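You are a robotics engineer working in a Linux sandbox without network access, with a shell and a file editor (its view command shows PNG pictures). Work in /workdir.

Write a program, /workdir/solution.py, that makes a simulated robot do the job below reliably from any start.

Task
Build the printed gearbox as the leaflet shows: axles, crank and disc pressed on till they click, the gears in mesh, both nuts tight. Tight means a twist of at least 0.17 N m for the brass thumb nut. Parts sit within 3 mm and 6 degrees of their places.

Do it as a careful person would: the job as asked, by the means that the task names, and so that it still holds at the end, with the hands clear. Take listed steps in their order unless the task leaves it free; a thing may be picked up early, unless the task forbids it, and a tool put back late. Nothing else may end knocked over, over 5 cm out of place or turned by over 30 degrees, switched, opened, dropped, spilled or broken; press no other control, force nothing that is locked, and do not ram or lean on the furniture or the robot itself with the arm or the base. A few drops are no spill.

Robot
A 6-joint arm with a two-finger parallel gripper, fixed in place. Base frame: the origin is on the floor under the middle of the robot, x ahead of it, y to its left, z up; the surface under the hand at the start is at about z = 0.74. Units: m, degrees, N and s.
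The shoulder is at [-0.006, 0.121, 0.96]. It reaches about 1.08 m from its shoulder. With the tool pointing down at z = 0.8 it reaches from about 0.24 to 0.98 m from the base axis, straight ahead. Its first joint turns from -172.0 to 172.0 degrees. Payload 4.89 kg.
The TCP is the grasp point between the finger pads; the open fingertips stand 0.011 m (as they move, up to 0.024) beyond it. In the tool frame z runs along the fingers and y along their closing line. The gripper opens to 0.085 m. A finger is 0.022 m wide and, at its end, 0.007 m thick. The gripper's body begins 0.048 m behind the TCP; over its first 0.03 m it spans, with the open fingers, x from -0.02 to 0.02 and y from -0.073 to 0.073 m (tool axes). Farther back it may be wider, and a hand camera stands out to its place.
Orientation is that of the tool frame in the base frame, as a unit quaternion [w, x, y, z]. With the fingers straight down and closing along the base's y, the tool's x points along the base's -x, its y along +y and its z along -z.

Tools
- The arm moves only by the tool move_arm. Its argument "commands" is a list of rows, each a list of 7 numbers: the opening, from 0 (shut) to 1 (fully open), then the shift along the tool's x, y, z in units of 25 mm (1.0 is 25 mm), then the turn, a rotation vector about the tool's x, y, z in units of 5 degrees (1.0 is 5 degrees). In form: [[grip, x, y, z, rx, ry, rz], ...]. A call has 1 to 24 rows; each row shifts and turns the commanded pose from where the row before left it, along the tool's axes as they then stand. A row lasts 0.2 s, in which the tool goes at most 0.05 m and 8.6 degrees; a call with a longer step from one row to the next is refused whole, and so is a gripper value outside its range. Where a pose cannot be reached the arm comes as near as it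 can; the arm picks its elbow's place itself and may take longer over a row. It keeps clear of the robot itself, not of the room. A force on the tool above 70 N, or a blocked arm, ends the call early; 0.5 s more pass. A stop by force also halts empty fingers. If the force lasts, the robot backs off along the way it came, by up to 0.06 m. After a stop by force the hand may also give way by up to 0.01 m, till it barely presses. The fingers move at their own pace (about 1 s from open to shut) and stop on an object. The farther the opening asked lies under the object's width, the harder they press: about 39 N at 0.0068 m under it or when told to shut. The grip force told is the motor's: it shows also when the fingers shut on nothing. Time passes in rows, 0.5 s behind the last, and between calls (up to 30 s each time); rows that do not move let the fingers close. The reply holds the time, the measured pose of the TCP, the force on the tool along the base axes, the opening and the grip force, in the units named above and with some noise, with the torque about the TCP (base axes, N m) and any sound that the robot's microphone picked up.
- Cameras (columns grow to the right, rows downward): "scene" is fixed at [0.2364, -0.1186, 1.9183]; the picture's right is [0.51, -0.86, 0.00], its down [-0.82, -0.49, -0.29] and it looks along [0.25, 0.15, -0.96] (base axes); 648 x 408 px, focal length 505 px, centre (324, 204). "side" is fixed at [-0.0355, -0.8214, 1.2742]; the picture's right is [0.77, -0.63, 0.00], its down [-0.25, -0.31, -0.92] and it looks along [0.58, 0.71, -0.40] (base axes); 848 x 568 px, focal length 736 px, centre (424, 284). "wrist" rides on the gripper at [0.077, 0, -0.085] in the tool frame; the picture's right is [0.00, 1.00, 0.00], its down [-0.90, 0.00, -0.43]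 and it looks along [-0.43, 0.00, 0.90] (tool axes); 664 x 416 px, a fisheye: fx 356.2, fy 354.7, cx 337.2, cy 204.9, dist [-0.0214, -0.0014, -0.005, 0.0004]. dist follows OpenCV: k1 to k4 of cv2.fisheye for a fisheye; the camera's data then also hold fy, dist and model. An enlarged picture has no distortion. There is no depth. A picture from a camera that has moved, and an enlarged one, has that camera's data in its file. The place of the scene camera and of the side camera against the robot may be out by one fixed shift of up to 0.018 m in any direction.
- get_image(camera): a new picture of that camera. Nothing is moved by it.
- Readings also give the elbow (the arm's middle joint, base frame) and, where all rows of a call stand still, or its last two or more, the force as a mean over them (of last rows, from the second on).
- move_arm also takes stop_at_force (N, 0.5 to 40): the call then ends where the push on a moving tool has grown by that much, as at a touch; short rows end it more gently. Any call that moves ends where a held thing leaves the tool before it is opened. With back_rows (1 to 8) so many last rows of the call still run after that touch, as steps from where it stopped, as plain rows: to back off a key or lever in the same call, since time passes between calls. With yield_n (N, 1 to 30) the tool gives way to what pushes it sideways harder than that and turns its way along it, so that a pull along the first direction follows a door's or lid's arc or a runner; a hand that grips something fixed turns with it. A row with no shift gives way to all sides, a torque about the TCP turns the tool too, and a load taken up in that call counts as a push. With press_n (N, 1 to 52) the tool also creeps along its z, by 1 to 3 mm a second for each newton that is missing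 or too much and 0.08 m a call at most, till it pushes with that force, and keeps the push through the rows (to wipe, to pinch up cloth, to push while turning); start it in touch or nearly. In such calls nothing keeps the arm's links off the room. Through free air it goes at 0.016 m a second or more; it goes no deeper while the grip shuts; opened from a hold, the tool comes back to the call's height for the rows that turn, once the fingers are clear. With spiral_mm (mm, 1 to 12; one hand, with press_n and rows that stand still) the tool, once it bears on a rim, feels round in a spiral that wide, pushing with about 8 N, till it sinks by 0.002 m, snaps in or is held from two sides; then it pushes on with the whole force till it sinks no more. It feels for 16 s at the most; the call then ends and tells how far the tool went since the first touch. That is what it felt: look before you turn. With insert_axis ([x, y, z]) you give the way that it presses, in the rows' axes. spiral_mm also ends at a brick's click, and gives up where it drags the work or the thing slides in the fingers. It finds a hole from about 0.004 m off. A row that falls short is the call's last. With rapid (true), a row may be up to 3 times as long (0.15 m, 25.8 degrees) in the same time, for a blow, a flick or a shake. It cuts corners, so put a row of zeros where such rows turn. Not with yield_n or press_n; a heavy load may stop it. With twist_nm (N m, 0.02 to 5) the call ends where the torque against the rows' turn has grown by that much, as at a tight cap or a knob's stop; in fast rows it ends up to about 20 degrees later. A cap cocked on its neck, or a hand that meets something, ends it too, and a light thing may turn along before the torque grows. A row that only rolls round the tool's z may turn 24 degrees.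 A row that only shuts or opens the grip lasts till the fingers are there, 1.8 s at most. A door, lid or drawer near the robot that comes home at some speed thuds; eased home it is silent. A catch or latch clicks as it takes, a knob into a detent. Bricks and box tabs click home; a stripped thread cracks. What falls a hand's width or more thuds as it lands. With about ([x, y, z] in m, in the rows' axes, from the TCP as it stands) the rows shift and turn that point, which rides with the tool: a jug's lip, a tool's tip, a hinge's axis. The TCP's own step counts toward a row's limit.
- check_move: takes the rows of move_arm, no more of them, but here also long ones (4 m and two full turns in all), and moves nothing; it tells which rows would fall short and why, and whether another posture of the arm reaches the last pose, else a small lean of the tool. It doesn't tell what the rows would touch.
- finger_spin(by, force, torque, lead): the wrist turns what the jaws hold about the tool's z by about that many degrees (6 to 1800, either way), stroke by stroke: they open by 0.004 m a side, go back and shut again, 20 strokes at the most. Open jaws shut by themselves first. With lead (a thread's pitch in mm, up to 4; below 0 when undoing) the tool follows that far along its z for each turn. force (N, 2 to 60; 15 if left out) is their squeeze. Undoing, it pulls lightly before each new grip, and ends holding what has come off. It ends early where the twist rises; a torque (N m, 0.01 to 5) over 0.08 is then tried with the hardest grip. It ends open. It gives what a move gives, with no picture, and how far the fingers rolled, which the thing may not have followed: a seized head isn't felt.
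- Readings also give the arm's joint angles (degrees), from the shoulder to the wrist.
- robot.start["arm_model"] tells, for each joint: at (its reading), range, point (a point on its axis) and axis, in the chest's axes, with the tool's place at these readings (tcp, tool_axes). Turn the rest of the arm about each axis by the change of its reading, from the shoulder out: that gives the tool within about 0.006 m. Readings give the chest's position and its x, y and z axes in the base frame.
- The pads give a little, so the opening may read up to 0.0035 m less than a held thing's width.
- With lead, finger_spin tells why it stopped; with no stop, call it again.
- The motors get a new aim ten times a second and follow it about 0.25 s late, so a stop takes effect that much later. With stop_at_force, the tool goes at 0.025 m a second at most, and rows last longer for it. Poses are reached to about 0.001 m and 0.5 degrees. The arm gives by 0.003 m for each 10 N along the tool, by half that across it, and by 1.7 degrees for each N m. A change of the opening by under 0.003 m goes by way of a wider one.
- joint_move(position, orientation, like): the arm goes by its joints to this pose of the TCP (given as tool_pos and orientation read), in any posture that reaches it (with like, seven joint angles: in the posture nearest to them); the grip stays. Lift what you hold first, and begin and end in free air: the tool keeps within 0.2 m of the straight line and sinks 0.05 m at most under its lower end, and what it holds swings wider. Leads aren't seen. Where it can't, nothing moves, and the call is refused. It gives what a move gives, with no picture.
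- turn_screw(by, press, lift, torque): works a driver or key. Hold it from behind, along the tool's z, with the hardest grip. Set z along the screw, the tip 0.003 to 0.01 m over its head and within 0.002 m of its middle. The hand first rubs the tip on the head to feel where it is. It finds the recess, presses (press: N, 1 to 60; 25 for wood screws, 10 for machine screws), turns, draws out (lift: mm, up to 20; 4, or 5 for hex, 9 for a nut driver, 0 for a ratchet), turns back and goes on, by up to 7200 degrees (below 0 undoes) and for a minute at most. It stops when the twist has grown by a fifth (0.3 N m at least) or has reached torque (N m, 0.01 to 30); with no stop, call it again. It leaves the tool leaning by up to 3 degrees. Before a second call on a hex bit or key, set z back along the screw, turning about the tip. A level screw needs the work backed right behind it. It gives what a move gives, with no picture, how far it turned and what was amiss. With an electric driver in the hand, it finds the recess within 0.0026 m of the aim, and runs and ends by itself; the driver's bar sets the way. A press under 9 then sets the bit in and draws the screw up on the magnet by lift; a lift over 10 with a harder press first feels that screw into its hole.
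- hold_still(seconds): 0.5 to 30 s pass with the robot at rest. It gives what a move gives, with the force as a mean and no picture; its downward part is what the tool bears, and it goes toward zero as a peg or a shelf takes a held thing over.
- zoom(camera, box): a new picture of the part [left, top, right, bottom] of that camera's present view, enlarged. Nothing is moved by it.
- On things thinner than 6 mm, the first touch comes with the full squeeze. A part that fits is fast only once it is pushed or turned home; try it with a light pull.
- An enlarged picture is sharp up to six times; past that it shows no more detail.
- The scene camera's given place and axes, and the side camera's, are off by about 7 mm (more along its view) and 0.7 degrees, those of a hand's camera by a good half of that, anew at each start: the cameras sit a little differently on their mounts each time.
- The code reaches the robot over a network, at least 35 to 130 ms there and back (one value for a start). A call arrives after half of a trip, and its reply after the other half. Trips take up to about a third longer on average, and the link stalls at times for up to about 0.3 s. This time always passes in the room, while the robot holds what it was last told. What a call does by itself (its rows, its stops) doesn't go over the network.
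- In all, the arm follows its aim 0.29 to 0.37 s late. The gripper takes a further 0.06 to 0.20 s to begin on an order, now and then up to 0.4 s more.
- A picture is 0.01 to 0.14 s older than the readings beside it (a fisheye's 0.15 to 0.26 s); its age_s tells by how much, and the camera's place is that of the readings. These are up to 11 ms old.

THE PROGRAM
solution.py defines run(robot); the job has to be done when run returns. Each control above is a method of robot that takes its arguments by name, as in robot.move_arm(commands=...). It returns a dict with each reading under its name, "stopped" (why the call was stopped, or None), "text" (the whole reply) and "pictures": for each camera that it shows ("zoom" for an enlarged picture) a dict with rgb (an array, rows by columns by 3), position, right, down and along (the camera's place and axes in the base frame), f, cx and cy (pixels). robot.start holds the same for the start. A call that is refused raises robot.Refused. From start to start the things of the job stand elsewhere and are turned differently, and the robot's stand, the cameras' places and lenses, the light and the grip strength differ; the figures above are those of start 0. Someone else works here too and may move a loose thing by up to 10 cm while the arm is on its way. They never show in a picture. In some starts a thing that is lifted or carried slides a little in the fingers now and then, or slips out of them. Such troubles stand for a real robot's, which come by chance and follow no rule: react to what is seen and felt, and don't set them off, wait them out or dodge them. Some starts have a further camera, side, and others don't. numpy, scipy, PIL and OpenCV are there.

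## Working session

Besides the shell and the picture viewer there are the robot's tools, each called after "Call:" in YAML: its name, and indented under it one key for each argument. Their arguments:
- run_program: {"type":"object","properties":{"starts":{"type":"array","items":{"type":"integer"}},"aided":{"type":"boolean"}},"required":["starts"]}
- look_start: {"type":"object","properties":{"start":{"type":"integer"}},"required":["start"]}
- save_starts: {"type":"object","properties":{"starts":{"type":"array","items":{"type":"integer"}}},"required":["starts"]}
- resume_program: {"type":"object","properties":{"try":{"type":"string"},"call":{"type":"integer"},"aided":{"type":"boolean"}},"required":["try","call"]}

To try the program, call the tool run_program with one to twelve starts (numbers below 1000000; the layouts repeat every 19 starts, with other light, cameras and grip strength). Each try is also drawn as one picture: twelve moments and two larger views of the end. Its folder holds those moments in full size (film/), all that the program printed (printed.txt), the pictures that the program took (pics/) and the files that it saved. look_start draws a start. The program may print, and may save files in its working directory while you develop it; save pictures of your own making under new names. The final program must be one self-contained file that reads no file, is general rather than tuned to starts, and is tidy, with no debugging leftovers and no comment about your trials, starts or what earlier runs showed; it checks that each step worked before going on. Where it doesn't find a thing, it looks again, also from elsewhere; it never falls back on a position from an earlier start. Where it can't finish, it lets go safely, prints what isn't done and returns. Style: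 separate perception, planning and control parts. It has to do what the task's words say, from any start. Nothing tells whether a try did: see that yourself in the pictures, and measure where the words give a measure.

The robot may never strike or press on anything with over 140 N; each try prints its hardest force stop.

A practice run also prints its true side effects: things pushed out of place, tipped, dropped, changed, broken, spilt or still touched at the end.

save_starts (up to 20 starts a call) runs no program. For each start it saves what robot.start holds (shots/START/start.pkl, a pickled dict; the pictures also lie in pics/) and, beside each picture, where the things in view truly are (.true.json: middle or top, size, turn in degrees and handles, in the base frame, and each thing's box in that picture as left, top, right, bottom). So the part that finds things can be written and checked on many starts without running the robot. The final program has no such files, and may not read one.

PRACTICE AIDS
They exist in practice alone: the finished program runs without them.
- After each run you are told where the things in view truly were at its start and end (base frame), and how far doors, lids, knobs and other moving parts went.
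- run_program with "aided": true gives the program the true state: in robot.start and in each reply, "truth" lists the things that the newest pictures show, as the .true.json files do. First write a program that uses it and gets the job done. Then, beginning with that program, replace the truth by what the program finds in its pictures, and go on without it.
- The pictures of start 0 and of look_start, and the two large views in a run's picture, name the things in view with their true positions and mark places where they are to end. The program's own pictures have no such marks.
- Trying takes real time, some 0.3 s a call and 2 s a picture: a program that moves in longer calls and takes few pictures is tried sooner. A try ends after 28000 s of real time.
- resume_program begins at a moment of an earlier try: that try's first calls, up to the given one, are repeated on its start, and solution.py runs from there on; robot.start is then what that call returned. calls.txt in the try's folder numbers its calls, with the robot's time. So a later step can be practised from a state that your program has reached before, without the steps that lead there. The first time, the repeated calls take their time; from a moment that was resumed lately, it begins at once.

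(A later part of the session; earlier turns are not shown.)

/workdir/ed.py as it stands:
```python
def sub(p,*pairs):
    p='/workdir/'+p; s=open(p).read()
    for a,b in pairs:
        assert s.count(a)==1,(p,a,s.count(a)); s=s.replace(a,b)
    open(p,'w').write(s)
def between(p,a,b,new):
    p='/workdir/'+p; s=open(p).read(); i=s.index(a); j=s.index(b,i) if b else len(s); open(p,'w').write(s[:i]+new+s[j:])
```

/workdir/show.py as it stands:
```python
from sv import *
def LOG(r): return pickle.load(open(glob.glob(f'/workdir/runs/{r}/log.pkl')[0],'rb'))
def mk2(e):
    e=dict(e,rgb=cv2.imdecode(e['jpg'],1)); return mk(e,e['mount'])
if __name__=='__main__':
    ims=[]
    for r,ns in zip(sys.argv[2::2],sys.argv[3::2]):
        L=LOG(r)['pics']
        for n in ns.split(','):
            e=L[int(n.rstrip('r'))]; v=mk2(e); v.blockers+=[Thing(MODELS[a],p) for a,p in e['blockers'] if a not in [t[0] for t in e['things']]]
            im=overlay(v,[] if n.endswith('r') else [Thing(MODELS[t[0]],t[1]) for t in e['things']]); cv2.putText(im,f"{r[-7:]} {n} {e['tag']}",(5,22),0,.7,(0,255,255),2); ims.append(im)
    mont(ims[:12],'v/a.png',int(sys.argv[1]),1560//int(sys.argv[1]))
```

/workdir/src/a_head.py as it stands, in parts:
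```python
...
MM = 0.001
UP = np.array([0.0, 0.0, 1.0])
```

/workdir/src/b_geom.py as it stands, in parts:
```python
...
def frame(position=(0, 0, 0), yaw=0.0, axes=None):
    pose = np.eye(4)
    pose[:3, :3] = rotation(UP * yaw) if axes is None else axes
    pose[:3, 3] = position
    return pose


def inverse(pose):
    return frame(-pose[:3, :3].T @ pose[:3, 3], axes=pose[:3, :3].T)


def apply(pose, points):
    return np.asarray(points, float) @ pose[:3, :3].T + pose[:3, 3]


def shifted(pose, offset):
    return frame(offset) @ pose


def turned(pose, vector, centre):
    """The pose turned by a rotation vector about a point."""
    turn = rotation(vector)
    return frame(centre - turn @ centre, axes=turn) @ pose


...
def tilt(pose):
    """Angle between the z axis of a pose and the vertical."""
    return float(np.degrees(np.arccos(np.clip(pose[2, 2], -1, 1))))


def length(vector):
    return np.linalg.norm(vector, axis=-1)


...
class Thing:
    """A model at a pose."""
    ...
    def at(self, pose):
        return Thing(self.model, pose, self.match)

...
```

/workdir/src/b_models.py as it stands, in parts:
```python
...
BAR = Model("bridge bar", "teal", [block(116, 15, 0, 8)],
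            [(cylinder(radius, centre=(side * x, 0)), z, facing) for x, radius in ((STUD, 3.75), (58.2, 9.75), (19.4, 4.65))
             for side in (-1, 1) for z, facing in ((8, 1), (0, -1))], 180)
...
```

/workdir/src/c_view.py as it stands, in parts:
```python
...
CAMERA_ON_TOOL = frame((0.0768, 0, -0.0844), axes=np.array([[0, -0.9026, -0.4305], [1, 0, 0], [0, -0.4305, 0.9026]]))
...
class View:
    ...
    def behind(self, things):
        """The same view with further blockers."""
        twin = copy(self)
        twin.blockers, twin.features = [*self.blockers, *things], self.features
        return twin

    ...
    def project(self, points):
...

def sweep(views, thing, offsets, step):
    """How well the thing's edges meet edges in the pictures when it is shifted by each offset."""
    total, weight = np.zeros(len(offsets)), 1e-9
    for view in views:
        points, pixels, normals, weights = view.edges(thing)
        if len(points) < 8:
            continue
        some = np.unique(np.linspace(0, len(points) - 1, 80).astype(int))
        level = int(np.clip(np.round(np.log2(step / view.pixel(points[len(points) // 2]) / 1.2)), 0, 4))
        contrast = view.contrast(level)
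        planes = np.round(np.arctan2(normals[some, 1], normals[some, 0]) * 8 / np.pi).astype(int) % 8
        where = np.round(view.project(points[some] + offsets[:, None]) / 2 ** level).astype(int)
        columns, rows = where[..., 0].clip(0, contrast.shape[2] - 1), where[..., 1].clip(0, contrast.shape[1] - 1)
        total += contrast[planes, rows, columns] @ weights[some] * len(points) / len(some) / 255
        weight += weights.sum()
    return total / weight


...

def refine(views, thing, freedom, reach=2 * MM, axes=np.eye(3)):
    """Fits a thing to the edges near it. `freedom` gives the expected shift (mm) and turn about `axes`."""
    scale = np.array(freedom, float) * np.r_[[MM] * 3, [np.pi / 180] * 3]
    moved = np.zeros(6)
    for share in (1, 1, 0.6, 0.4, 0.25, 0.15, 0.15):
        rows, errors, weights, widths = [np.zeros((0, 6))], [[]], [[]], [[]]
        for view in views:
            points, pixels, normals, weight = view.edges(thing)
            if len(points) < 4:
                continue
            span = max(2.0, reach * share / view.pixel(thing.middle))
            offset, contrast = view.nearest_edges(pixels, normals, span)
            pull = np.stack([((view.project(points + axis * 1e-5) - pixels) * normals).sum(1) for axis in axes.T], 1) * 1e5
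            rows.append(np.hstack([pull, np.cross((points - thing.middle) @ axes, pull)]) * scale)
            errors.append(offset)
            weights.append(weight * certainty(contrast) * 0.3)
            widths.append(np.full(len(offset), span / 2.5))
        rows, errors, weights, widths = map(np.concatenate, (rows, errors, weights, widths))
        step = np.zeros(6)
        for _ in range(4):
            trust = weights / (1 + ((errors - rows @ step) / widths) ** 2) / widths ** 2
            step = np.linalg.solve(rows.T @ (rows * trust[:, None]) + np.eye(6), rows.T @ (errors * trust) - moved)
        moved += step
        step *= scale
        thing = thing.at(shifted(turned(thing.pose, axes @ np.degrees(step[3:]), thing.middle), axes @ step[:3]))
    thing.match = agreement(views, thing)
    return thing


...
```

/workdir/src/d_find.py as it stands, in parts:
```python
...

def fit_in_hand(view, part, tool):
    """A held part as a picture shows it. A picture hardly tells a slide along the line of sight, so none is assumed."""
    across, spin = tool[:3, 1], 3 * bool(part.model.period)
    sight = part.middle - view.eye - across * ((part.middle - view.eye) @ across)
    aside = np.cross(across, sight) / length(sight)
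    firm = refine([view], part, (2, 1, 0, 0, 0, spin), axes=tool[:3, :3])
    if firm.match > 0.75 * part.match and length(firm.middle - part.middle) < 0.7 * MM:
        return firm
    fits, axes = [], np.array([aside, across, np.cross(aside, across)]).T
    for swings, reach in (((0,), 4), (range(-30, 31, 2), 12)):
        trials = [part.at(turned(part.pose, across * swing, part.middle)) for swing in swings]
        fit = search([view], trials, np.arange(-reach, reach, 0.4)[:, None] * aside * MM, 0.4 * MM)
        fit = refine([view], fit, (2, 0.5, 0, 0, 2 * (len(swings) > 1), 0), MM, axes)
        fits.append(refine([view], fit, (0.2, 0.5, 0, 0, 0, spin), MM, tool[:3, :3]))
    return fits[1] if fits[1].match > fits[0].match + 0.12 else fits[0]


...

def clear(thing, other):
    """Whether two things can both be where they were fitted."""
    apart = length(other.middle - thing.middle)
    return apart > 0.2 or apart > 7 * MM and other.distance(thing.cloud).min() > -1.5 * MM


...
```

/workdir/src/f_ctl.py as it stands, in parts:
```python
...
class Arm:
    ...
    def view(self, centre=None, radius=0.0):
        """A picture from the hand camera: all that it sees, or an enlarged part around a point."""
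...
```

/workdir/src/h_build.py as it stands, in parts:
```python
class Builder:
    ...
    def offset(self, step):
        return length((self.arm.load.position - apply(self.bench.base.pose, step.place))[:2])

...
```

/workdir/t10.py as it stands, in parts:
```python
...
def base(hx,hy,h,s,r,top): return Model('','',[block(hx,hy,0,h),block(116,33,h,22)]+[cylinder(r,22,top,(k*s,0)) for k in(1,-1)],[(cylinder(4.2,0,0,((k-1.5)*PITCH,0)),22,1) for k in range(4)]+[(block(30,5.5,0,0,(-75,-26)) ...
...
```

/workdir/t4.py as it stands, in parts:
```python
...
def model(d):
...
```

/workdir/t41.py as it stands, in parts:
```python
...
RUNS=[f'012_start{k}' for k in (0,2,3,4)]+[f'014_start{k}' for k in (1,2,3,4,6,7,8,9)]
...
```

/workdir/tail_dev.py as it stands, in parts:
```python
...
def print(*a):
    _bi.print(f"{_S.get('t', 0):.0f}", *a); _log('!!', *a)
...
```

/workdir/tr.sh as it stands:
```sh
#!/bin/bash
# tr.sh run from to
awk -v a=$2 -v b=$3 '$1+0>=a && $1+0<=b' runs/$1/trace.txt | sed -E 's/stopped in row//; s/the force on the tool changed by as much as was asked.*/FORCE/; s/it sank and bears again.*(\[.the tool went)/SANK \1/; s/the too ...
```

```bash
cd /workdir; f(){ ./tr.sh $1 $2 $3 2000 | grep -v " pic " | sed -E 's/parts ([0-9]+s).*(axle \[.*)/parts \1 \2/' | cut -c1-170; }; f 014_start2 294 442; echo; f 014_start9 341 446
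```

```text
 294.8 sink<line_up [597.5 63.6 844.4] held@[58.8 2.3 18.9] F [0.2, 0.1, -0.1] Mz -0.03 gap 0.0076 25.7 
 294.8 in hand axle moved [-0.2 0. -0. ] tilt 0.0 m 0.58 (was 0.61)
 294.8 base True base [543.9 61.1 738.4] yaw -1.1 tilt 0.0 m 0.89
 296.5 sink<line_up [597.6 62.4 840. ] held@[58.3 1.4 14.4] F [-0.2, -0.1, 0.0] Mz 0.04 gap 0.0076 25.8 
 297.9 sink<line_up [597.4 61.4 837.1] held@[58.2 0.4 11.5] F [0.3, -0.3, 0.1] Mz 0.0 gap 0.0076 25.7 
 300.1 lower [598. 61.5 825.4] held@[58.8 0.5 -0.2] F [0.5, 0.9, 1.4] Mz 0.0 gap 0.0076 25.7 8: FORCE
 317.4 lower [597.8 61.7 819.6] held@[58.6 0.6 -6. ] F [0.9, 0.0, 6.6] Mz -0.02 gap 0.0076 25.9 [': [0.0002, 0.0006, -0.0056]'] 
 318.9 lower [599. 62.5 817.9] held@[60.4 1.3 -7.6] F [2.3, -0.1, 0.6] Mz 0.01 gap 0.0076 25.9 4: FORCE
 331.0 lower [605.4 64.7 806.3] held@[ 61.7 4.2 -19.4] F [0.6, 0.1, -0.5] Mz -0.02 gap 0.0076 26.1 [': [0.0068, 0.0017, -0.0096]'] 2: it sank and bears again, or is held 
 332.5 lower [606.9 64.6 802.9] held@[ 63.3 4.2 -22.8] F [4.8, 1.5, 6.6] Mz -0.07 gap 0.0076 25.8 
 334.1 fasten [608.2 64.3 799. ] held@[ 64.7 4. -26.7] F [6.2, 2.5, 6.7] Mz -0.1 gap 0.0076 25.4 
 335.2 ease<fasten [607.8 64.5 799.3] held@[ 64.8 4.3 -26.4] F [6.7, 2.4, 3.8] Mz -0.05 gap 0.0076 25.6 
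 337.1 set_fingers<let_go [607.8 64.6 799.4] F [0.6, 0.4, -0.7] Mz 0.0 gap 0.0174 0.0 
 339.3 rise<let_go [604.6 65.5 877.1] F [-1.5, -0.1, 0.1] Mz 0.0 gap 0.0174 0.0 
 341.4 set_fingers<rise [604.7 65.4 877. ] F [0.3, 0.7, -0.4] Mz 0.0 gap 0.0853 0.1 
 341.4 base True base [543. 60.8 738.4] yaw -1.1 tilt 0.0 m 0.90
 341.4 on pin axle [-0. 0. -2.4] yaw 0.0 m 0.20
 346.0 travel<on_pin [602. 26.1 851.6] F [0.2, -0.8, 0.5] Mz -0.02 gap 0.0853 0.0 
 346.0 base True base [543.4 61.3 738.4] yaw -1.2 tilt 0.0 m 0.80
 346.0 on pin axle [-0.1 0. -1.7] yaw 0.0 m 0.08
 352.2 travel<on_pin [604.3 90.4 858.9] F [-0.4, 0.2, 0.4] Mz 0.02 gap 0.0853 0.1 
 354.1 travel<on_pin [603. 93.6 851.7] F [0.9, -0.5, 0.2] Mz 0.01 gap 0.0853 0.1 
 354.1 base True base [543.2 61. 738.4] yaw -1.1 tilt 0.0 m 0.76
 354.1 on pin axle [-0. -0. -1.4] yaw 0.0 m 0.00
 354.1 !! the axle at x = 58 mm: it does not show on its pin
 355.6 set_fingers<withdraw [603. 93.6 851.7] F [0.6, 0.3, 0.6] Mz 0.01 gap 0.0853 0.1 
 356.7 rise<withdraw [603. 93.6 851.7] F [0.1, 0.0, 0.2] Mz -0.01 gap 0.0853 0.0 
 357.8 set_fingers<rise [603. 93.6 851.7] F [-1.0, 1.1, 0.1] Mz 0.02 gap 0.0853 0.1 
 357.8 base True base [543.2 61. 738.4] yaw -1.1 tilt 0.0 m 0.78
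 357.8 on pin axle [ 0. -0. -0.6] yaw 0.0 m 0.00
 363.9 travel<on_pin [601. 29.3 858.4] F [-0.1, 0.0, 0.6] Mz 0.04 gap 0.0853 0.0 
 365.9 travel<on_pin [601. 26.1 851.5] F [0.0, 0.8, -0.6] Mz 0.02 gap 0.0853 0.1 
 365.9 base True base [543.4 61.1 738.4] yaw -1.2 tilt 0.0 m 0.82
 365.9 on pin axle [-0. 0. -2.3] yaw 0.0 m 0.08
 372.1 travel<on_pin [601.8 90. 859.2] F [-1.5, 0.3, 0.3] Mz -0.03 gap 0.0853 0.0 
 374.0 travel<on_pin [601.8 93.1 852.9] F [0.3, -0.2, -0.4] Mz 0.05 gap 0.0853 0.1 
 374.0 base True base [543.3 60.7 738.4] yaw -1.1 tilt 0.0 m 0.75
 374.0 on pin axle [-0. -0. -0.6] yaw 0.0 m 0.00
 378.8 travel<scan [594.3 60.7 994.1] F [0.0, 0.3, 0.4] Mz -0.01 gap 0.0853 0.0 
 382.2 travel<scan [600.5 51.6 993.9] F [0.2, -0.3, 0.3] Mz -0.04 gap 0.0853 0.1 
 387.4 travel<scan [599.1 68.8 994.8] F [0.2, 1.2, -0.5] Mz 0.01 gap 0.0853 0.0 
 387.4 parts 30s axle [635. 66.] 0.56 t90
 420.4 travel<close_up [608. 67.5 867.8] F [0.6, 0.0, 0.0] Mz 0.03 gap 0.0853 0.0 
 420.4 fit axle [565.6 65.4 764.4] yaw -1.0 tilt 90.0 m 0.67
 424.2 travel<close_up [602.1 74.5 867.5] F [0.3, 0.9, -0.3] Mz -0.01 gap 0.0853 0.1 
 424.2 fit axle [635.6 64. 764.4] yaw -181.9 tilt 90.0 m 0.80
 424.2 grip 5s None
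 424.2 !! the axle at x = 58 mm: no axle can be gripped
 431.9 set_fingers<withdraw [602.1 74.5 867.4] F [-0.5, 0.2, 0.2] Mz 0.01 gap 0.0853 0.0 
 433.1 rise<withdraw [602.1 74.5 867.4] F [1.0, 0.2, 0.3] Mz 0.0 gap 0.0853 0.2 
 434.2 set_fingers<rise [602.1 74.5 867.4] F [-0.8, 0.2, 0.4] Mz -0.03 gap 0.0853 0.0 
 437.4 travel<close_up [609.3 66.4 867.7] F [-0.6, 1.0, -0.6] Mz 0.0 gap 0.0853 0.1 
 437.4 fit axle [565.4 66.3 764.4] yaw -1.8 tilt 90.0 m 0.75
 441.2 travel<close_up [602.6 73.7 868.4] F [-0.7, 0.3, 0.0] Mz 0.02 gap 0.0853 0.0 
 441.2 fit axle [635.4 64.1 764.4] yaw -181.9 tilt 90.0 m 0.78
 441.2 grip 4s None
 441.2 !! the axle at x = 58 mm: no axle can be gripped

 341.5 travel<scan [525. 111.1 995.5] F [0.4, 0.4, 0.4] Mz -0.01 gap 0.0847 0.1 
 341.5 parts 29s axle [ 484. -283.] 0.66
 373.9 travel<close_up [ 488.4 -286.9 884.9] F [-0.2, 0.1, 0.1] Mz -0.01 gap 0.0847 0.1 
 373.9 fit axle [ 484.5 -293.5 744.7] yaw 0.0 tilt 0.0 m 0.07
 376.1 travel<scan [ 477.7 -278.2 973.1] F [0.9, 0.5, -0.3] Mz 0.01 gap 0.0847 0.0 
 379.4 travel<scan [ 477.2 -289. 972.4] F [-0.8, -0.7, 1.3] Mz 0.04 gap 0.0847 0.2 
 384.6 travel<scan [ 486.7 -274.2 971.7] F [-0.1, 0.3, 0.3] Mz -0.01 gap 0.0847 0.2 
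 384.6 parts 18s axle [484. -63.] 0.53
 406.8 travel<close_up [491.5 -65.6 877.6] F [-0.1, 0.1, 0.0] Mz -0.02 gap 0.0847 0.0 
 406.8 fit axle [487.1 -73.5 738.7] yaw 0.0 tilt 0.0 m 0.06
 408.9 travel<scan [474.6 -62.9 974.6] F [0.0, 0.0, 0.5] Mz 0.01 gap 0.0847 0.1 
 412.2 travel<scan [479.4 -71.1 973. ] F [0.2, 0.7, 0.2] Mz 0.01 gap 0.0847 0.1 
 417.4 travel<scan [482.2 -54.6 973. ] F [-0.2, 0.4, 0.2] Mz -0.02 gap 0.0847 0.0 
 417.4 parts 20s axle [801. 111.] 0.70
 417.4 !! the axle at x = 58 mm: there is no way to look at the axle
 440.6 rise<withdraw [482.2 -54.6 973. ] F [-0.3, 0.2, 0.2] Mz 0.03 gap 0.0847 0.0 
 441.7 set_fingers<rise [482.3 -54.6 973. ] F [0.4, 0.2, 0.2] Mz -0.04 gap 0.0847 0.1 
 441.7 !! the axle at x = 58 mm: there is no way to look at the axle
 444.6 rise<withdraw [482.2 -54.6 973. ] F [-0.4, 0.3, 0.0] Mz -0.02 gap 0.0847 0.1 
 445.7 set_fingers<rise [482.2 -54.6 973. ] F [-0.8, 0.1, 0.7] Mz -0.02 gap 0.0847 0.1 
 445.7 !! the axle at x = 58 mm: there is no way to look at the axle
```

```bash
cd /workdir; cat ed.py; python - <<'E'
from ed import *
sub('src/c_view.py',
('''def sweep(views, thing, offsets, step):
    """How well the thing's edges meet edges in the pictures when it is shifted by each offset."""''',
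'''def sweep(views, thing, offsets, step, way=None):
    """How well the thing's edges (with `way`, those across that direction) meet the pictures' at each offset."""'''),
('''        some = np.unique(np.linspace(0, len(points) - 1, 80).astype(int))
''','''        if way is not None:
            moves = view.project(points + way * 1e-4) - pixels
            weights = weights * ((moves * normals).sum(1) / length(moves)) ** 2
        some = np.unique(np.linspace(0, len(points) - 1, 80 if way is None else 240).astype(int))
'''),
('''def refine(views, thing, freedom''','''def slide(view, things, way, low, high):
    """The best of several trial poses, each moved along a line; staying put has the benefit of the doubt."""
    runs = np.arange(low, high, 0.4 * MM)
    scores = np.array([sweep([view], thing, runs[:, None] * way, 0.2 * MM, way) for thing in things])
    scores *= np.where(abs(runs) < MM, 1.25, 1)
    best, run = np.unravel_index(scores.argmax(), scores.shape)
    return Thing(things[best].model, shifted(things[best].pose, runs[run] * way), scores.max())


def refine(views, thing, freedom'''))
between('src/d_find.py','def fit_in_hand','def clear(','''def fit_in_hand(view, part, tool, way, reach):
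    """A held part that may have slid along a direction, or swung between the pads."""
    ends = apply(inverse(tool), [part.position, apply(part.pose, UP * part.model.height)])
    pads = apply(tool, ends[0] + (ends[1] - ends[0]) * np.clip((0.01 - ends[0, 2]) / (ends[1, 2] - ends[0, 2] + 1e-9), 0, 1))
    swings = [part.at(turned(part.pose, tool[:3, 1] * swing, pads)) for swing in range(-30, 31, 2) if abs(swing) > 2]
    firm, swung = (slide(view, trials, way, -reach, reach) for trials in ([part], swings))
    loose = swung.match > 1.3 * firm.match
    axes = np.array([way, tool[:3, 1], np.cross(way, tool[:3, 1])]).T
    fit = refine([view], swung if loose else firm, (0.3, 1, 0, 0, loose, 0), MM, axes)
    return refine([view], fit, (0, 0.3, 0, 0, 0, 3), MM, tool[:3, :3]) if part.model.period else fit


def fit_on_pin(view, model, base, place, span):
    """A part on its pin, anywhere from its place up to `span` higher."""
    turns = (0,) if model is BAR else np.arange(0, model.period or 1, 1.5 if model.period < 360 else 3)
    part = slide(view, [Thing(model, base.pose @ frame(place, turn)) for turn in turns], UP, -2 * MM, span)
    return refine([view], part, (0.15, 0.15, 1, 0, 0, 3 * bool(model.period)), 1.5 * MM)


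''')
E
cat > t42.py <<'E'
from t41 import *
for r in RUNS:
    P=LOG(r)['pics']; fresh=False
    for e in P:
        if e['tag'].startswith('grasp<fetch'):
            fresh=True; g0,g=(g if 'g' in dir() else None),e
        elif e['tag'].startswith('sight') and fresh:
            fresh=False
            blk=[Thing(MODELS[a],p) for a,p in g['blockers']]
            vg=mk2(g).behind(blk); tg=vg.stated@inverse(CAMERA_ON_TOOL); nm,p0,m0=g0['things'][-1]; seen=Thing(MODELS[nm],p0)
            cen=seen.at(shifted(p0,tg[:3,1]*((tg[:3,3]-seen.position)@tg[:3,1])))
            way=np.cross(UP,tg[:3,1]); way/=length(way)
            h=fit_in_hand(vg,cen,tg,way,3*MM); loc=lambda t,T:((inverse(T)@t.pose)[:3,3]*1000).round(1)
            v=mk2(e); tool=v.stated@inverse(CAMERA_ON_TOOL); t0=time.time(); f=fit_in_hand(v,h.at(tool@inverse(tg)@h.pose),tool,tool[:3,2],12*MM)
            print(r[2:],e['n'],f"{nm:13s}",'pre',loc(cen,tg)[0],'old',(e['held'][1][:3,3]*1000).round(1),'new',loc(h,tg),f"{h.match:.2f} t{tilt(h.pose):.0f}",'sight',(loc(f,tool)-loc(h,tg)).round(1),f"{f.match:.2f} t{tilt(f.pose):.0f} {time.time()-t0:.1f}s")
E
python t42.py
```

```text
def sub(p,*pairs):
    p='/workdir/'+p; s=open(p).read()
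    for a,b in pairs:
        assert s.count(a)==1,(p,a,s.count(a)); s=s.replace(a,b)
    open(p,'w').write(s)
def between(p,a,b,new):
    p='/workdir/'+p; s=open(p).read(); i=s.index(a); j=s.index(b,i) if b else len(s); open(p,'w').write(s[:i]+new+s[j:])
2_start0 21 axle          pre 0.0 old [-0.3  0.1 69.7] new [-0.3  0.1 69.7] 0.88 t0 sight [ 0.  -0.1  0.6] 0.85 t0 0.2s
2_start0 29 axle          pre 1.6 old [ 0.5 -0.1 68.6] new [ 0.5 -0.1 68.6] 0.85 t0 sight [0.  0.1 0.5] 0.85 t0 0.1s
2_start0 37 axle          pre -1.8 old [-2.9  0.3 68.4] new [-3.   0.3 68.4] 0.87 t0 sight [ 0.  -0.2  0.4] 0.86 t0 0.1s
2_start0 44 axle          pre 1.9 old [ 1.9 -0.2 70.9] new [ 1.9 -0.2 70.9] 0.66 t0 sight [0.  0.1 0. ] 0.79 t0 0.1s
2_start0 51 short spacer  pre -0.2 old [-0.1 -0.  25.4] new [-0.1 -0.  25.4] 0.80 t0 sight [ 0.  -0.1 -0.3] 0.66 t0 0.1s
2_start0 57 medium spacer pre -0.3 old [-0.1  0.1 28.3] new [-0.2 -0.1 28.3] 0.85 t0 sight [ 0.  -0.3 -0.1] 0.70 t0 0.1s
2_start0 63 long spacer   pre -1.0 old [-1.  -0.1 37.4] new [-1.  -0.1 37.4] 0.83 t0 sight [0.  0.2 0.1] 0.75 t0 0.1s
2_start0 69 pinion        pre -0.8 old [-0.5  0.  70.7] new [-0.4  0.1 70.7] 0.89 t0 sight [ 0.  -0.2  0. ] 0.81 t0 0.2s
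2_start0 75 blue gear     pre 0.0 old [ 0.3  0.  34. ] new [ 0.3  0.  34. ] 0.73 t0 sight [ 0.   0.1 -0.1] 0.67 t0 0.2s
2_start0 81 green gear    pre -0.0 old [-0.  -0.  33.2] new [-0.  -0.1 33.2] 0.76 t0 sight [0.  0.1 0. ] 0.66 t0 0.2s
2_start0 87 output gear   pre 0.4 old [ 0.5 -0.2 43.8] new [ 0.5 -0.2 43.8] 0.91 t0 sight [0. 0. 0.] 0.84 t0 0.2s
2_start2 22 axle          pre 0.0 old [-1.1 -0.5 68.4] new [-1.  -0.5 68.4] 0.77 t0 sight [ 0.  -0.1  0. ] 0.65 t0 0.1s
2_start3 22 axle          pre 0.2 old [ 0.3  0.4 69.3] new [ 0.3  0.3 69.3] 0.85 t0 sight [0.  0.  0.2] 0.85 t0 0.1s
2_start3 29 axle          pre -0.2 old [-0.8 -0.1 67.6] new [-0.8 -0.  67.6] 0.67 t0 sight [0.  0.1 0. ] 0.67 t0 0.1s
2_start3 36 axle          pre 1.2 old [ 0.5  0.1 68.7] new [ 0.5  0.1 68.7] 0.70 t0 sight [0.  0.1 0.7] 0.69 t0 0.1s
2_start3 43 axle          pre 0.3 old [-0.6 -0.2 67.5] new [-0.6 -0.2 67.5] 0.68 t0 sight [0.  0.3 0.1] 0.63 t0 0.1s
2_start3 50 short spacer  pre -0.2 old [-0.1  0.3 25.8] new [-0.1  0.2 25.8] 0.85 t0 sight [0.  0.1 0.1] 0.60 t0 0.1s
2_start3 56 medium spacer pre -0.1 old [-0.4  0.3 28. ] new [-0.4  0.2 28. ] 0.80 t0 sight [0.  0.  0.3] 0.66 t0 0.1s
2_start3 62 long spacer   pre 0.5 old [ 0.9  0.1 37.5] new [ 0.8  0.1 37.5] 0.79 t0 sight [0.  0.2 0.3] 0.80 t0 0.1s
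2_start3 68 pinion        pre 0.2 old [ 0.3 -0.1 70. ] new [ 0.4 -0.1 70. ] 0.91 t0 sight [ 0.   0.  -0.1] 0.83 t0 0.2s
2_start3 74 blue gear     pre -0.3 old [-0.1  0.2 32.9] new [-0.1  0.2 32.9] 0.69 t0 sight [ 0.   0.  -0.1] 0.66 t0 0.2s
2_start3 80 green gear    pre -0.9 old [-0.8  0.3 32.3] new [-0.8  0.3 32.3] 0.76 t0 sight [0. 0. 0.] 0.70 t0 0.2s
2_start3 86 output gear   pre -0.2 old [-0.3  0.4 44.3] new [-0.3  0.4 44.3] 0.91 t0 sight [0. 0. 0.] 0.82 t0 0.2s
2_start3 92 pillar        pre -0.0 old [ 0.1  0.  54.4] new [ 0.1  0.  54.4] 0.83 t0 sight [ 0.   0.  -0.1] 0.76 t0 0.1s
2_start3 98 pillar        pre -0.2 old [-0.1  0.1 53.7] new [-0.1  0.1 53.7] 0.78 t0 sight [0.  0.2 0.2] 0.80 t0 0.1s
2_start3 105 medium spacer pre -0.2 old [-0.2  0.3 31.6] new [-0.2  0.2 31.6] 0.79 t0 sight [ 0.   0.2 -2.5] 0.79 t0 0.1s
2_start3 111 short spacer  pre 1.1 old [ 1.1  0.3 27. ] new [ 0.8  0.3 26.9] 0.75 t3 sight [0.  0.  0.1] 0.77 t3 0.1s
2_start3 117 bridge bar    pre -0.2 old [-0.   0.2 22.3] new [-0.   0.2 22.3] 0.91 t0 sight [0.  0.  1.6] 0.91 t0 0.2s
2_start3 123 thumb nut     pre -0.4 old [-0.5  0.2 28.9] new [-0.6  0.2 28.9] 0.74 t0 sight [ 0.   0.  -0.1] 0.63 t0 0.1s
2_start3 129 thumb nut     pre -0.7 old [-0.8  0.2 26.2] new [-0.7  0.2 26.2] 0.79 t0 sight [0.  0.2 2.2] 0.61 t0 0.1s
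2_start4 22 axle          pre -0.6 old [-1.4  0.4 69.1] new [-1.5  0.5 69.1] 0.77 t0 sight [ 0.  -0.4  0.6] 0.72 t0 0.1s
2_start4 29 axle          pre 0.1 old [-0.   0.6 68.6] new [-0.   0.6 68.6] 0.71 t0 sight [ 0.  -0.5  0. ] 0.66 t0 0.2s
4_start1 22 axle          pre 1.1 old [ 1.   0.4 68.3] new [ 1.1  0.4 68.3] 0.72 t0 sight [ 0.  -0.3  0.6] 0.74 t0 0.1s
4_start1 30 axle          pre -1.5 old [-2.1  0.2 68.4] new [-2.2  0.2 68.4] 0.87 t0 sight [ 0.  -0.1  0.5] 0.86 t0 0.1s
4_start1 37 axle          pre -0.5 old [-1.6  0.4 66. ] new [-1.5  0.4 66. ] 0.82 t0 sight [ 0.  -0.5  6. ] 0.70 t0 0.1s
4_start1 56 axle          pre 1.3 old [ 0.1 -0.1 69.9] new [ 0.3 -0.  69.9] 0.63 t0 sight [0.  0.  0.1] 0.79 t0 0.1s
4_start2 22 axle          pre -0.0 old [-1.1 -0.9 67.5] new [-0.9  0.2 67.6] 0.69 t0 sight [ 0.  -0.2  0. ] 0.69 t0 0.1s
4_start2 29 axle          pre -1.2 old [-2.2 -0.7 70.1] new [-2.3 -0.7 70.1] 0.68 t0 sight [0.  0.6 0.3] 0.56 t0 0.1s
4_start2 36 axle          pre -1.1 old [-0.6  0.5 68.7] new [-0.7  0.1 68.7] 0.62 t0 sight [ 0.  -0.2  0.1] 0.61 t0 0.1s
4_start2 43 axle          pre 0.4 old [ 0.2 -0.7 68.7] new [ 0.2  0.  68.7] 0.67 t0 sight [0.  0.1 0. ] 0.67 t0 0.1s
4_start3 22 axle          pre 1.1 old [ 1.1  0.  70.2] new [ 1.1  0.1 70.2] 0.82 t0 sight [0.  0.  0.1] 0.86 t0 0.1s
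4_start3 45 axle          pre -0.2 old [-0.1 -0.4 69. ] new [-7.3 -0.5 68.7] 0.77 t6 sight [ 0.  -0.1  0.8] 0.56 t6 0.1s
4_start3 55 axle          pre -0.1 old [-0.7 -0.2 68.2] new [-0.7 -0.2 68.2] 0.70 t0 sight [0.  0.2 0.1] 0.88 t0 0.1s
4_start3 62 axle          pre -0.6 old [-0.8 -0.2 68.5] new [-0.8 -0.2 68.5] 0.65 t0 sight [0.  0.1 0. ] 0.76 t0 0.1s
4_start4 22 axle          pre -0.3 old [-0.7  0.4 69.4] new [-0.9  0.4 69.4] 0.77 t0 sight [ 0.  -0.4  0.2] 0.68 t0 0.1s
4_start4 29 axle          pre -1.1 old [-1.1  0.5 69.3] new [-1.2  0.5 69.3] 0.79 t0 sight [ 0.  -0.4  0.1] 0.70 t0 0.1s
4_start4 36 axle          pre 0.1 old [ 0.2  0.4 69.9] new [ 0.2  0.4 69.9] 0.74 t0 sight [ 0.  -0.5 -0.1] 0.65 t0 0.1s
4_start4 43 axle          pre 0.2 old [ 0.3  0.7 67.4] new [ 0.3  0.2 67.4] 0.55 t0 sight [ 0.  -0.2  0. ] 0.72 t0 0.1s
4_start4 50 short spacer  pre 0.4 old [ 0.3  0.1 25. ] new [ 0.3  0.1 25. ] 0.85 t0 sight [ 0.  -0.1 -0.3] 0.70 t0 0.1s
4_start4 63 medium spacer pre 0.3 old [ 0.5 -0.  28.8] new [ 0.4 -0.  28.8] 0.85 t0 sight [ 0.   0.1 -0.2] 0.68 t0 0.1s
4_start4 69 long spacer   pre -0.8 old [-0.8  0.  39.3] new [-0.8  0.  39.3] 0.81 t0 sight [0.  0.  0.2] 0.70 t0 0.2s
4_start4 75 pinion        pre -1.4 old [-1.6  0.2 71.9] new [-1.8  0.2 71.9] 0.89 t0 sight [0.  0.  0.3] 0.88 t0 0.2s
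4_start4 81 blue gear     pre 0.3 old [ 0.3 -0.  33.5] new [ 0.3  0.  33.5] 0.74 t0 sight [ 0.  -0.  -0.1] 0.67 t0 0.2s
4_start4 87 green gear    pre -0.6 old [-0.4 -0.  33.3] new [-0.4 -0.  33.3] 0.75 t0 sight [0. 0. 0.] 0.64 t0 0.2s
4_start4 93 output gear   pre -0.1 old [-0.3 -0.2 46.3] new [-0.3 -0.2 46.3] 0.94 t0 sight [0.  0.1 0. ] 0.82 t0 0.2s
4_start4 99 pillar        pre 0.0 old [ 0.2 -0.  57.1] new [ 0.3 -0.  57.1] 0.82 t0 sight [0.  0.  0.1] 0.83 t0 0.1s
4_start4 105 pillar        pre 0.5 old [ 0.5 -0.1 56.8] new [ 0.5 -0.1 56.8] 0.75 t0 sight [ 0.  -0.1  0.1] 0.82 t0 0.1s
4_start4 116 medium spacer pre -0.3 old [-0.1 -0.  28. ] new [-0.2 -0.  28. ] 0.84 t0 sight [ 0.  -0.2 -0.1] 0.73 t0 0.1s
4_start4 122 short spacer  pre -0.2 old [-0.3 -0.  25.3] new [-0.3 -0.  25.3] 0.82 t0 sight [ 0.   0.1 -0.3] 0.71 t0 0.1s
4_start4 128 bridge bar    pre 0.5 old [ 0.4 -0.  22.5] new [ 0.5  0.  22.5] 0.85 t0 sight [0. 0. 0.] 0.83 t0 0.2s
4_start4 134 thumb nut     pre -0.2 old [-0.1  0.  25.1] new [-0.1  0.  25.1] 0.82 t0 sight [ 0.   0.1 -0.1] 0.62 t0 0.1s
4_start4 140 thumb nut     pre -0.4 old [-0.3  0.1 25.8] new [-0.3  0.1 25.8] 0.79 t0 sight [ 0.  -0.1  0.2] 0.66 t0 0.1s
4_start4 152 crank         pre -0.3 old [-0.  -0.  25.9] new [ 0.  -0.1 25.9] 0.88 t0 sight [0.  0.1 0. ] 0.81 t0 0.2s
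4_start4 158 disc          pre -1.0 old [-1.8 -0.  32.2] new [-1.8 -0.  32.2] 0.56 t0 sight [0.  0.  0.8] 0.70 t0 0.2s
4_start6 21 axle          pre -0.1 old [-0.8  0.5 67.4] new [-0.8  0.6 67.4] 0.74 t0 sight [ 0.  -0.6  0.6] 0.64 t0 0.1s
4_start6 28 axle          pre -1.5 old [-2.2  0.5 68. ] new [-2.1  0.5 68. ] 0.83 t0 sight [ 0.  -0.4 -0.1] 0.71 t0 0.1s
4_start6 35 axle          pre 0.0 old [-1.1  0.5 66.8] new [ 3.3  0.2 66.6] 0.71 t4 sight [-4.  -0.2 -0.6] 0.62 t0 0.2s
4_start6 42 axle          pre 0.0 old [-0.9  0.3 69. ] new [-0.6  0.2 69. ] 0.81 t0 sight [ 0.  -0.2  0.1] 0.64 t0 0.2s
4_start6 49 short spacer  pre 0.1 old [ 0.1 -0.2 25. ] new [ 0.1 -0.1 25. ] 0.77 t0 sight [0.  0.2 0.7] 0.69 t0 0.1s
4_start6 55 medium spacer pre -0.4 old [-0.3 -0.1 28.3] new [-0.3 -0.1 28.3] 0.83 t0 sight [ 0.  -0.1  0.1] 0.80 t0 0.2s
4_start6 61 long spacer   pre -0.3 old [-0.2 -0.  36.5] new [-0.2  0.  36.5] 0.83 t0 sight [0.  0.1 0.2] 0.80 t0 0.2s
4_start6 72 pinion        pre -0.8 old [-0.6 -0.1 68.7] new [-0.6 -0.2 68.7] 0.94 t0 sight [ 0.  -0.1  0. ] 0.82 t0 0.2s
4_start6 78 blue gear     pre 0.1 old [ 0.2 -0.1 34.4] new [ 0.2 -0.1 34.4] 0.75 t0 sight [0.  0.1 0. ] 0.66 t0 0.2s
4_start6 84 green gear    pre 0.7 old [ 0.9 -0.1 36.5] new [ 0.9 -0.1 36.5] 0.77 t0 sight [ 0.   0.  -0.1] 0.67 t0 0.2s
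4_start6 97 output gear   pre -0.1 old [-0.  -0.1 43.9] new [-0.  -0.1 43.9] 0.95 t0 sight [ 0.   0.  -0.2] 0.83 t0 0.3s
4_start6 103 pillar        pre 3.2 old [ 3.2 -0.2 54.9] new [ 3.2 -0.2 54.9] 0.81 t0 sight [0.  0.  0.1] 0.82 t0 0.2s
4_start6 109 pillar        pre -1.2 old [-1.3 -0.  55.7] new [-1.3 -0.  55.7] 0.81 t0 sight [0.  0.  0.1] 0.83 t0 0.2s
4_start6 115 medium spacer pre -0.5 old [-0.3 -0.  30. ] new [-0.3 -0.  30. ] 0.84 t0 sight [0.  0.  0.1] 0.81 t0 0.2s
4_start6 121 short spacer  pre -0.6 old [-0.7 -0.1 26.8] new [-0.7 -0.1 26.8] 0.82 t0 sight [ 0.   0.  -0.5] 0.60 t0 0.2s
4_start6 127 bridge bar    pre 0.9 old [ 0.6 -0.  23.1] new [ 0.6 -0.1 23.1] 0.96 t0 sight [ 0.   0.1 -0.1] 0.93 t0 0.2s
4_start6 133 thumb nut     pre 0.8 old [ 0.6 -0.1 25.4] new [ 0.6 -0.1 25.4] 0.76 t0 sight [ 0.  -0.1 -0.2] 0.66 t0 0.2s
4_start6 139 thumb nut     pre -0.7 old [-0.9 -0.1 26.7] new [-0.9 -0.1 26.7] 0.71 t0 sight [0. 0. 0.] 0.66 t0 0.3s
4_start6 150 crank         pre -2.0 old [-2.3  0.1 24.8] new [-2.2 -0.2 24.8] 0.82 t0 sight [ 0.   0.3 -0.1] 0.82 t0 0.2s
4_start6 156 disc          pre -1.8 old [-1.7 -0.  31.9] new [-1.7 -0.  31.9] 0.79 t0 sight [ 0.   0.1 -0.2] 0.60 t0 0.2s
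4_start7 22 axle          pre 0.4 old [-0.7 -0.4 68.5] new [-0.7 -0.4 68.5] 0.82 t0 sight [0.  0.5 6.1] 0.67 t0 0.2s
4_start7 52 axle          pre 0.7 old [ 1.  -0.6 68.6] new [ 0.5 -0.3 68.6] 0.69 t0 sight [0.  0.3 0.5] 0.66 t0 0.2s
4_start8 22 axle          pre -0.2 old [-1.1 -1.2 69. ] new [-1.1  0.1 69. ] 0.56 t0 sight [ 0.  -0.1  0.6] 0.59 t0 0.2s
4_start8 40 axle          pre -0.3 old [-1.3  0.1 69.9] new [-1.3  0.1 69.9] 0.58 t0 sight [ 0.  -0.1  0.7] 0.63 t0 0.2s
4_start8 47 axle          pre -0.6 old [-0.4 -0.9 67.2] new [-0.4  0.6 67.2] 0.75 t0 sight [ 0.  -0.6  0. ] 0.58 t0 0.1s
4_start8 60 axle          pre 1.0 old [ 0.2  0.1 70. ] new [ 0.3  0.1 70. ] 0.81 t0 sight [ 0.  -0.1  0. ] 0.58 t0 0.1s
4_start9 22 axle          pre -0.4 old [-1.7  1.7 68.6] new [-1.2 -0.3 68.6] 0.84 t0 sight [0.  0.1 1. ] 0.79 t0 0.1s
4_start9 34 axle          pre 0.5 old [ 0.2  0.5 68.7] new [ 0.2 -0.2 68.7] 0.72 t0 sight [0.  0.1 0. ] 0.80 t0 0.1s
4_start9 41 axle          pre 0.0 old [ 0.1 -0.4 70. ] new [-0.  -0.3 70. ] 0.79 t0 sight [0.  0.1 0. ] 0.81 t0 0.1s
4_start9 48 axle          pre -0.3 old [-0.7 -0.8 67.5] new [-0.8 -0.4 67.5] 0.75 t0 sight [ 0.   0.2 -0.1] 0.70 t0 0.1s
```

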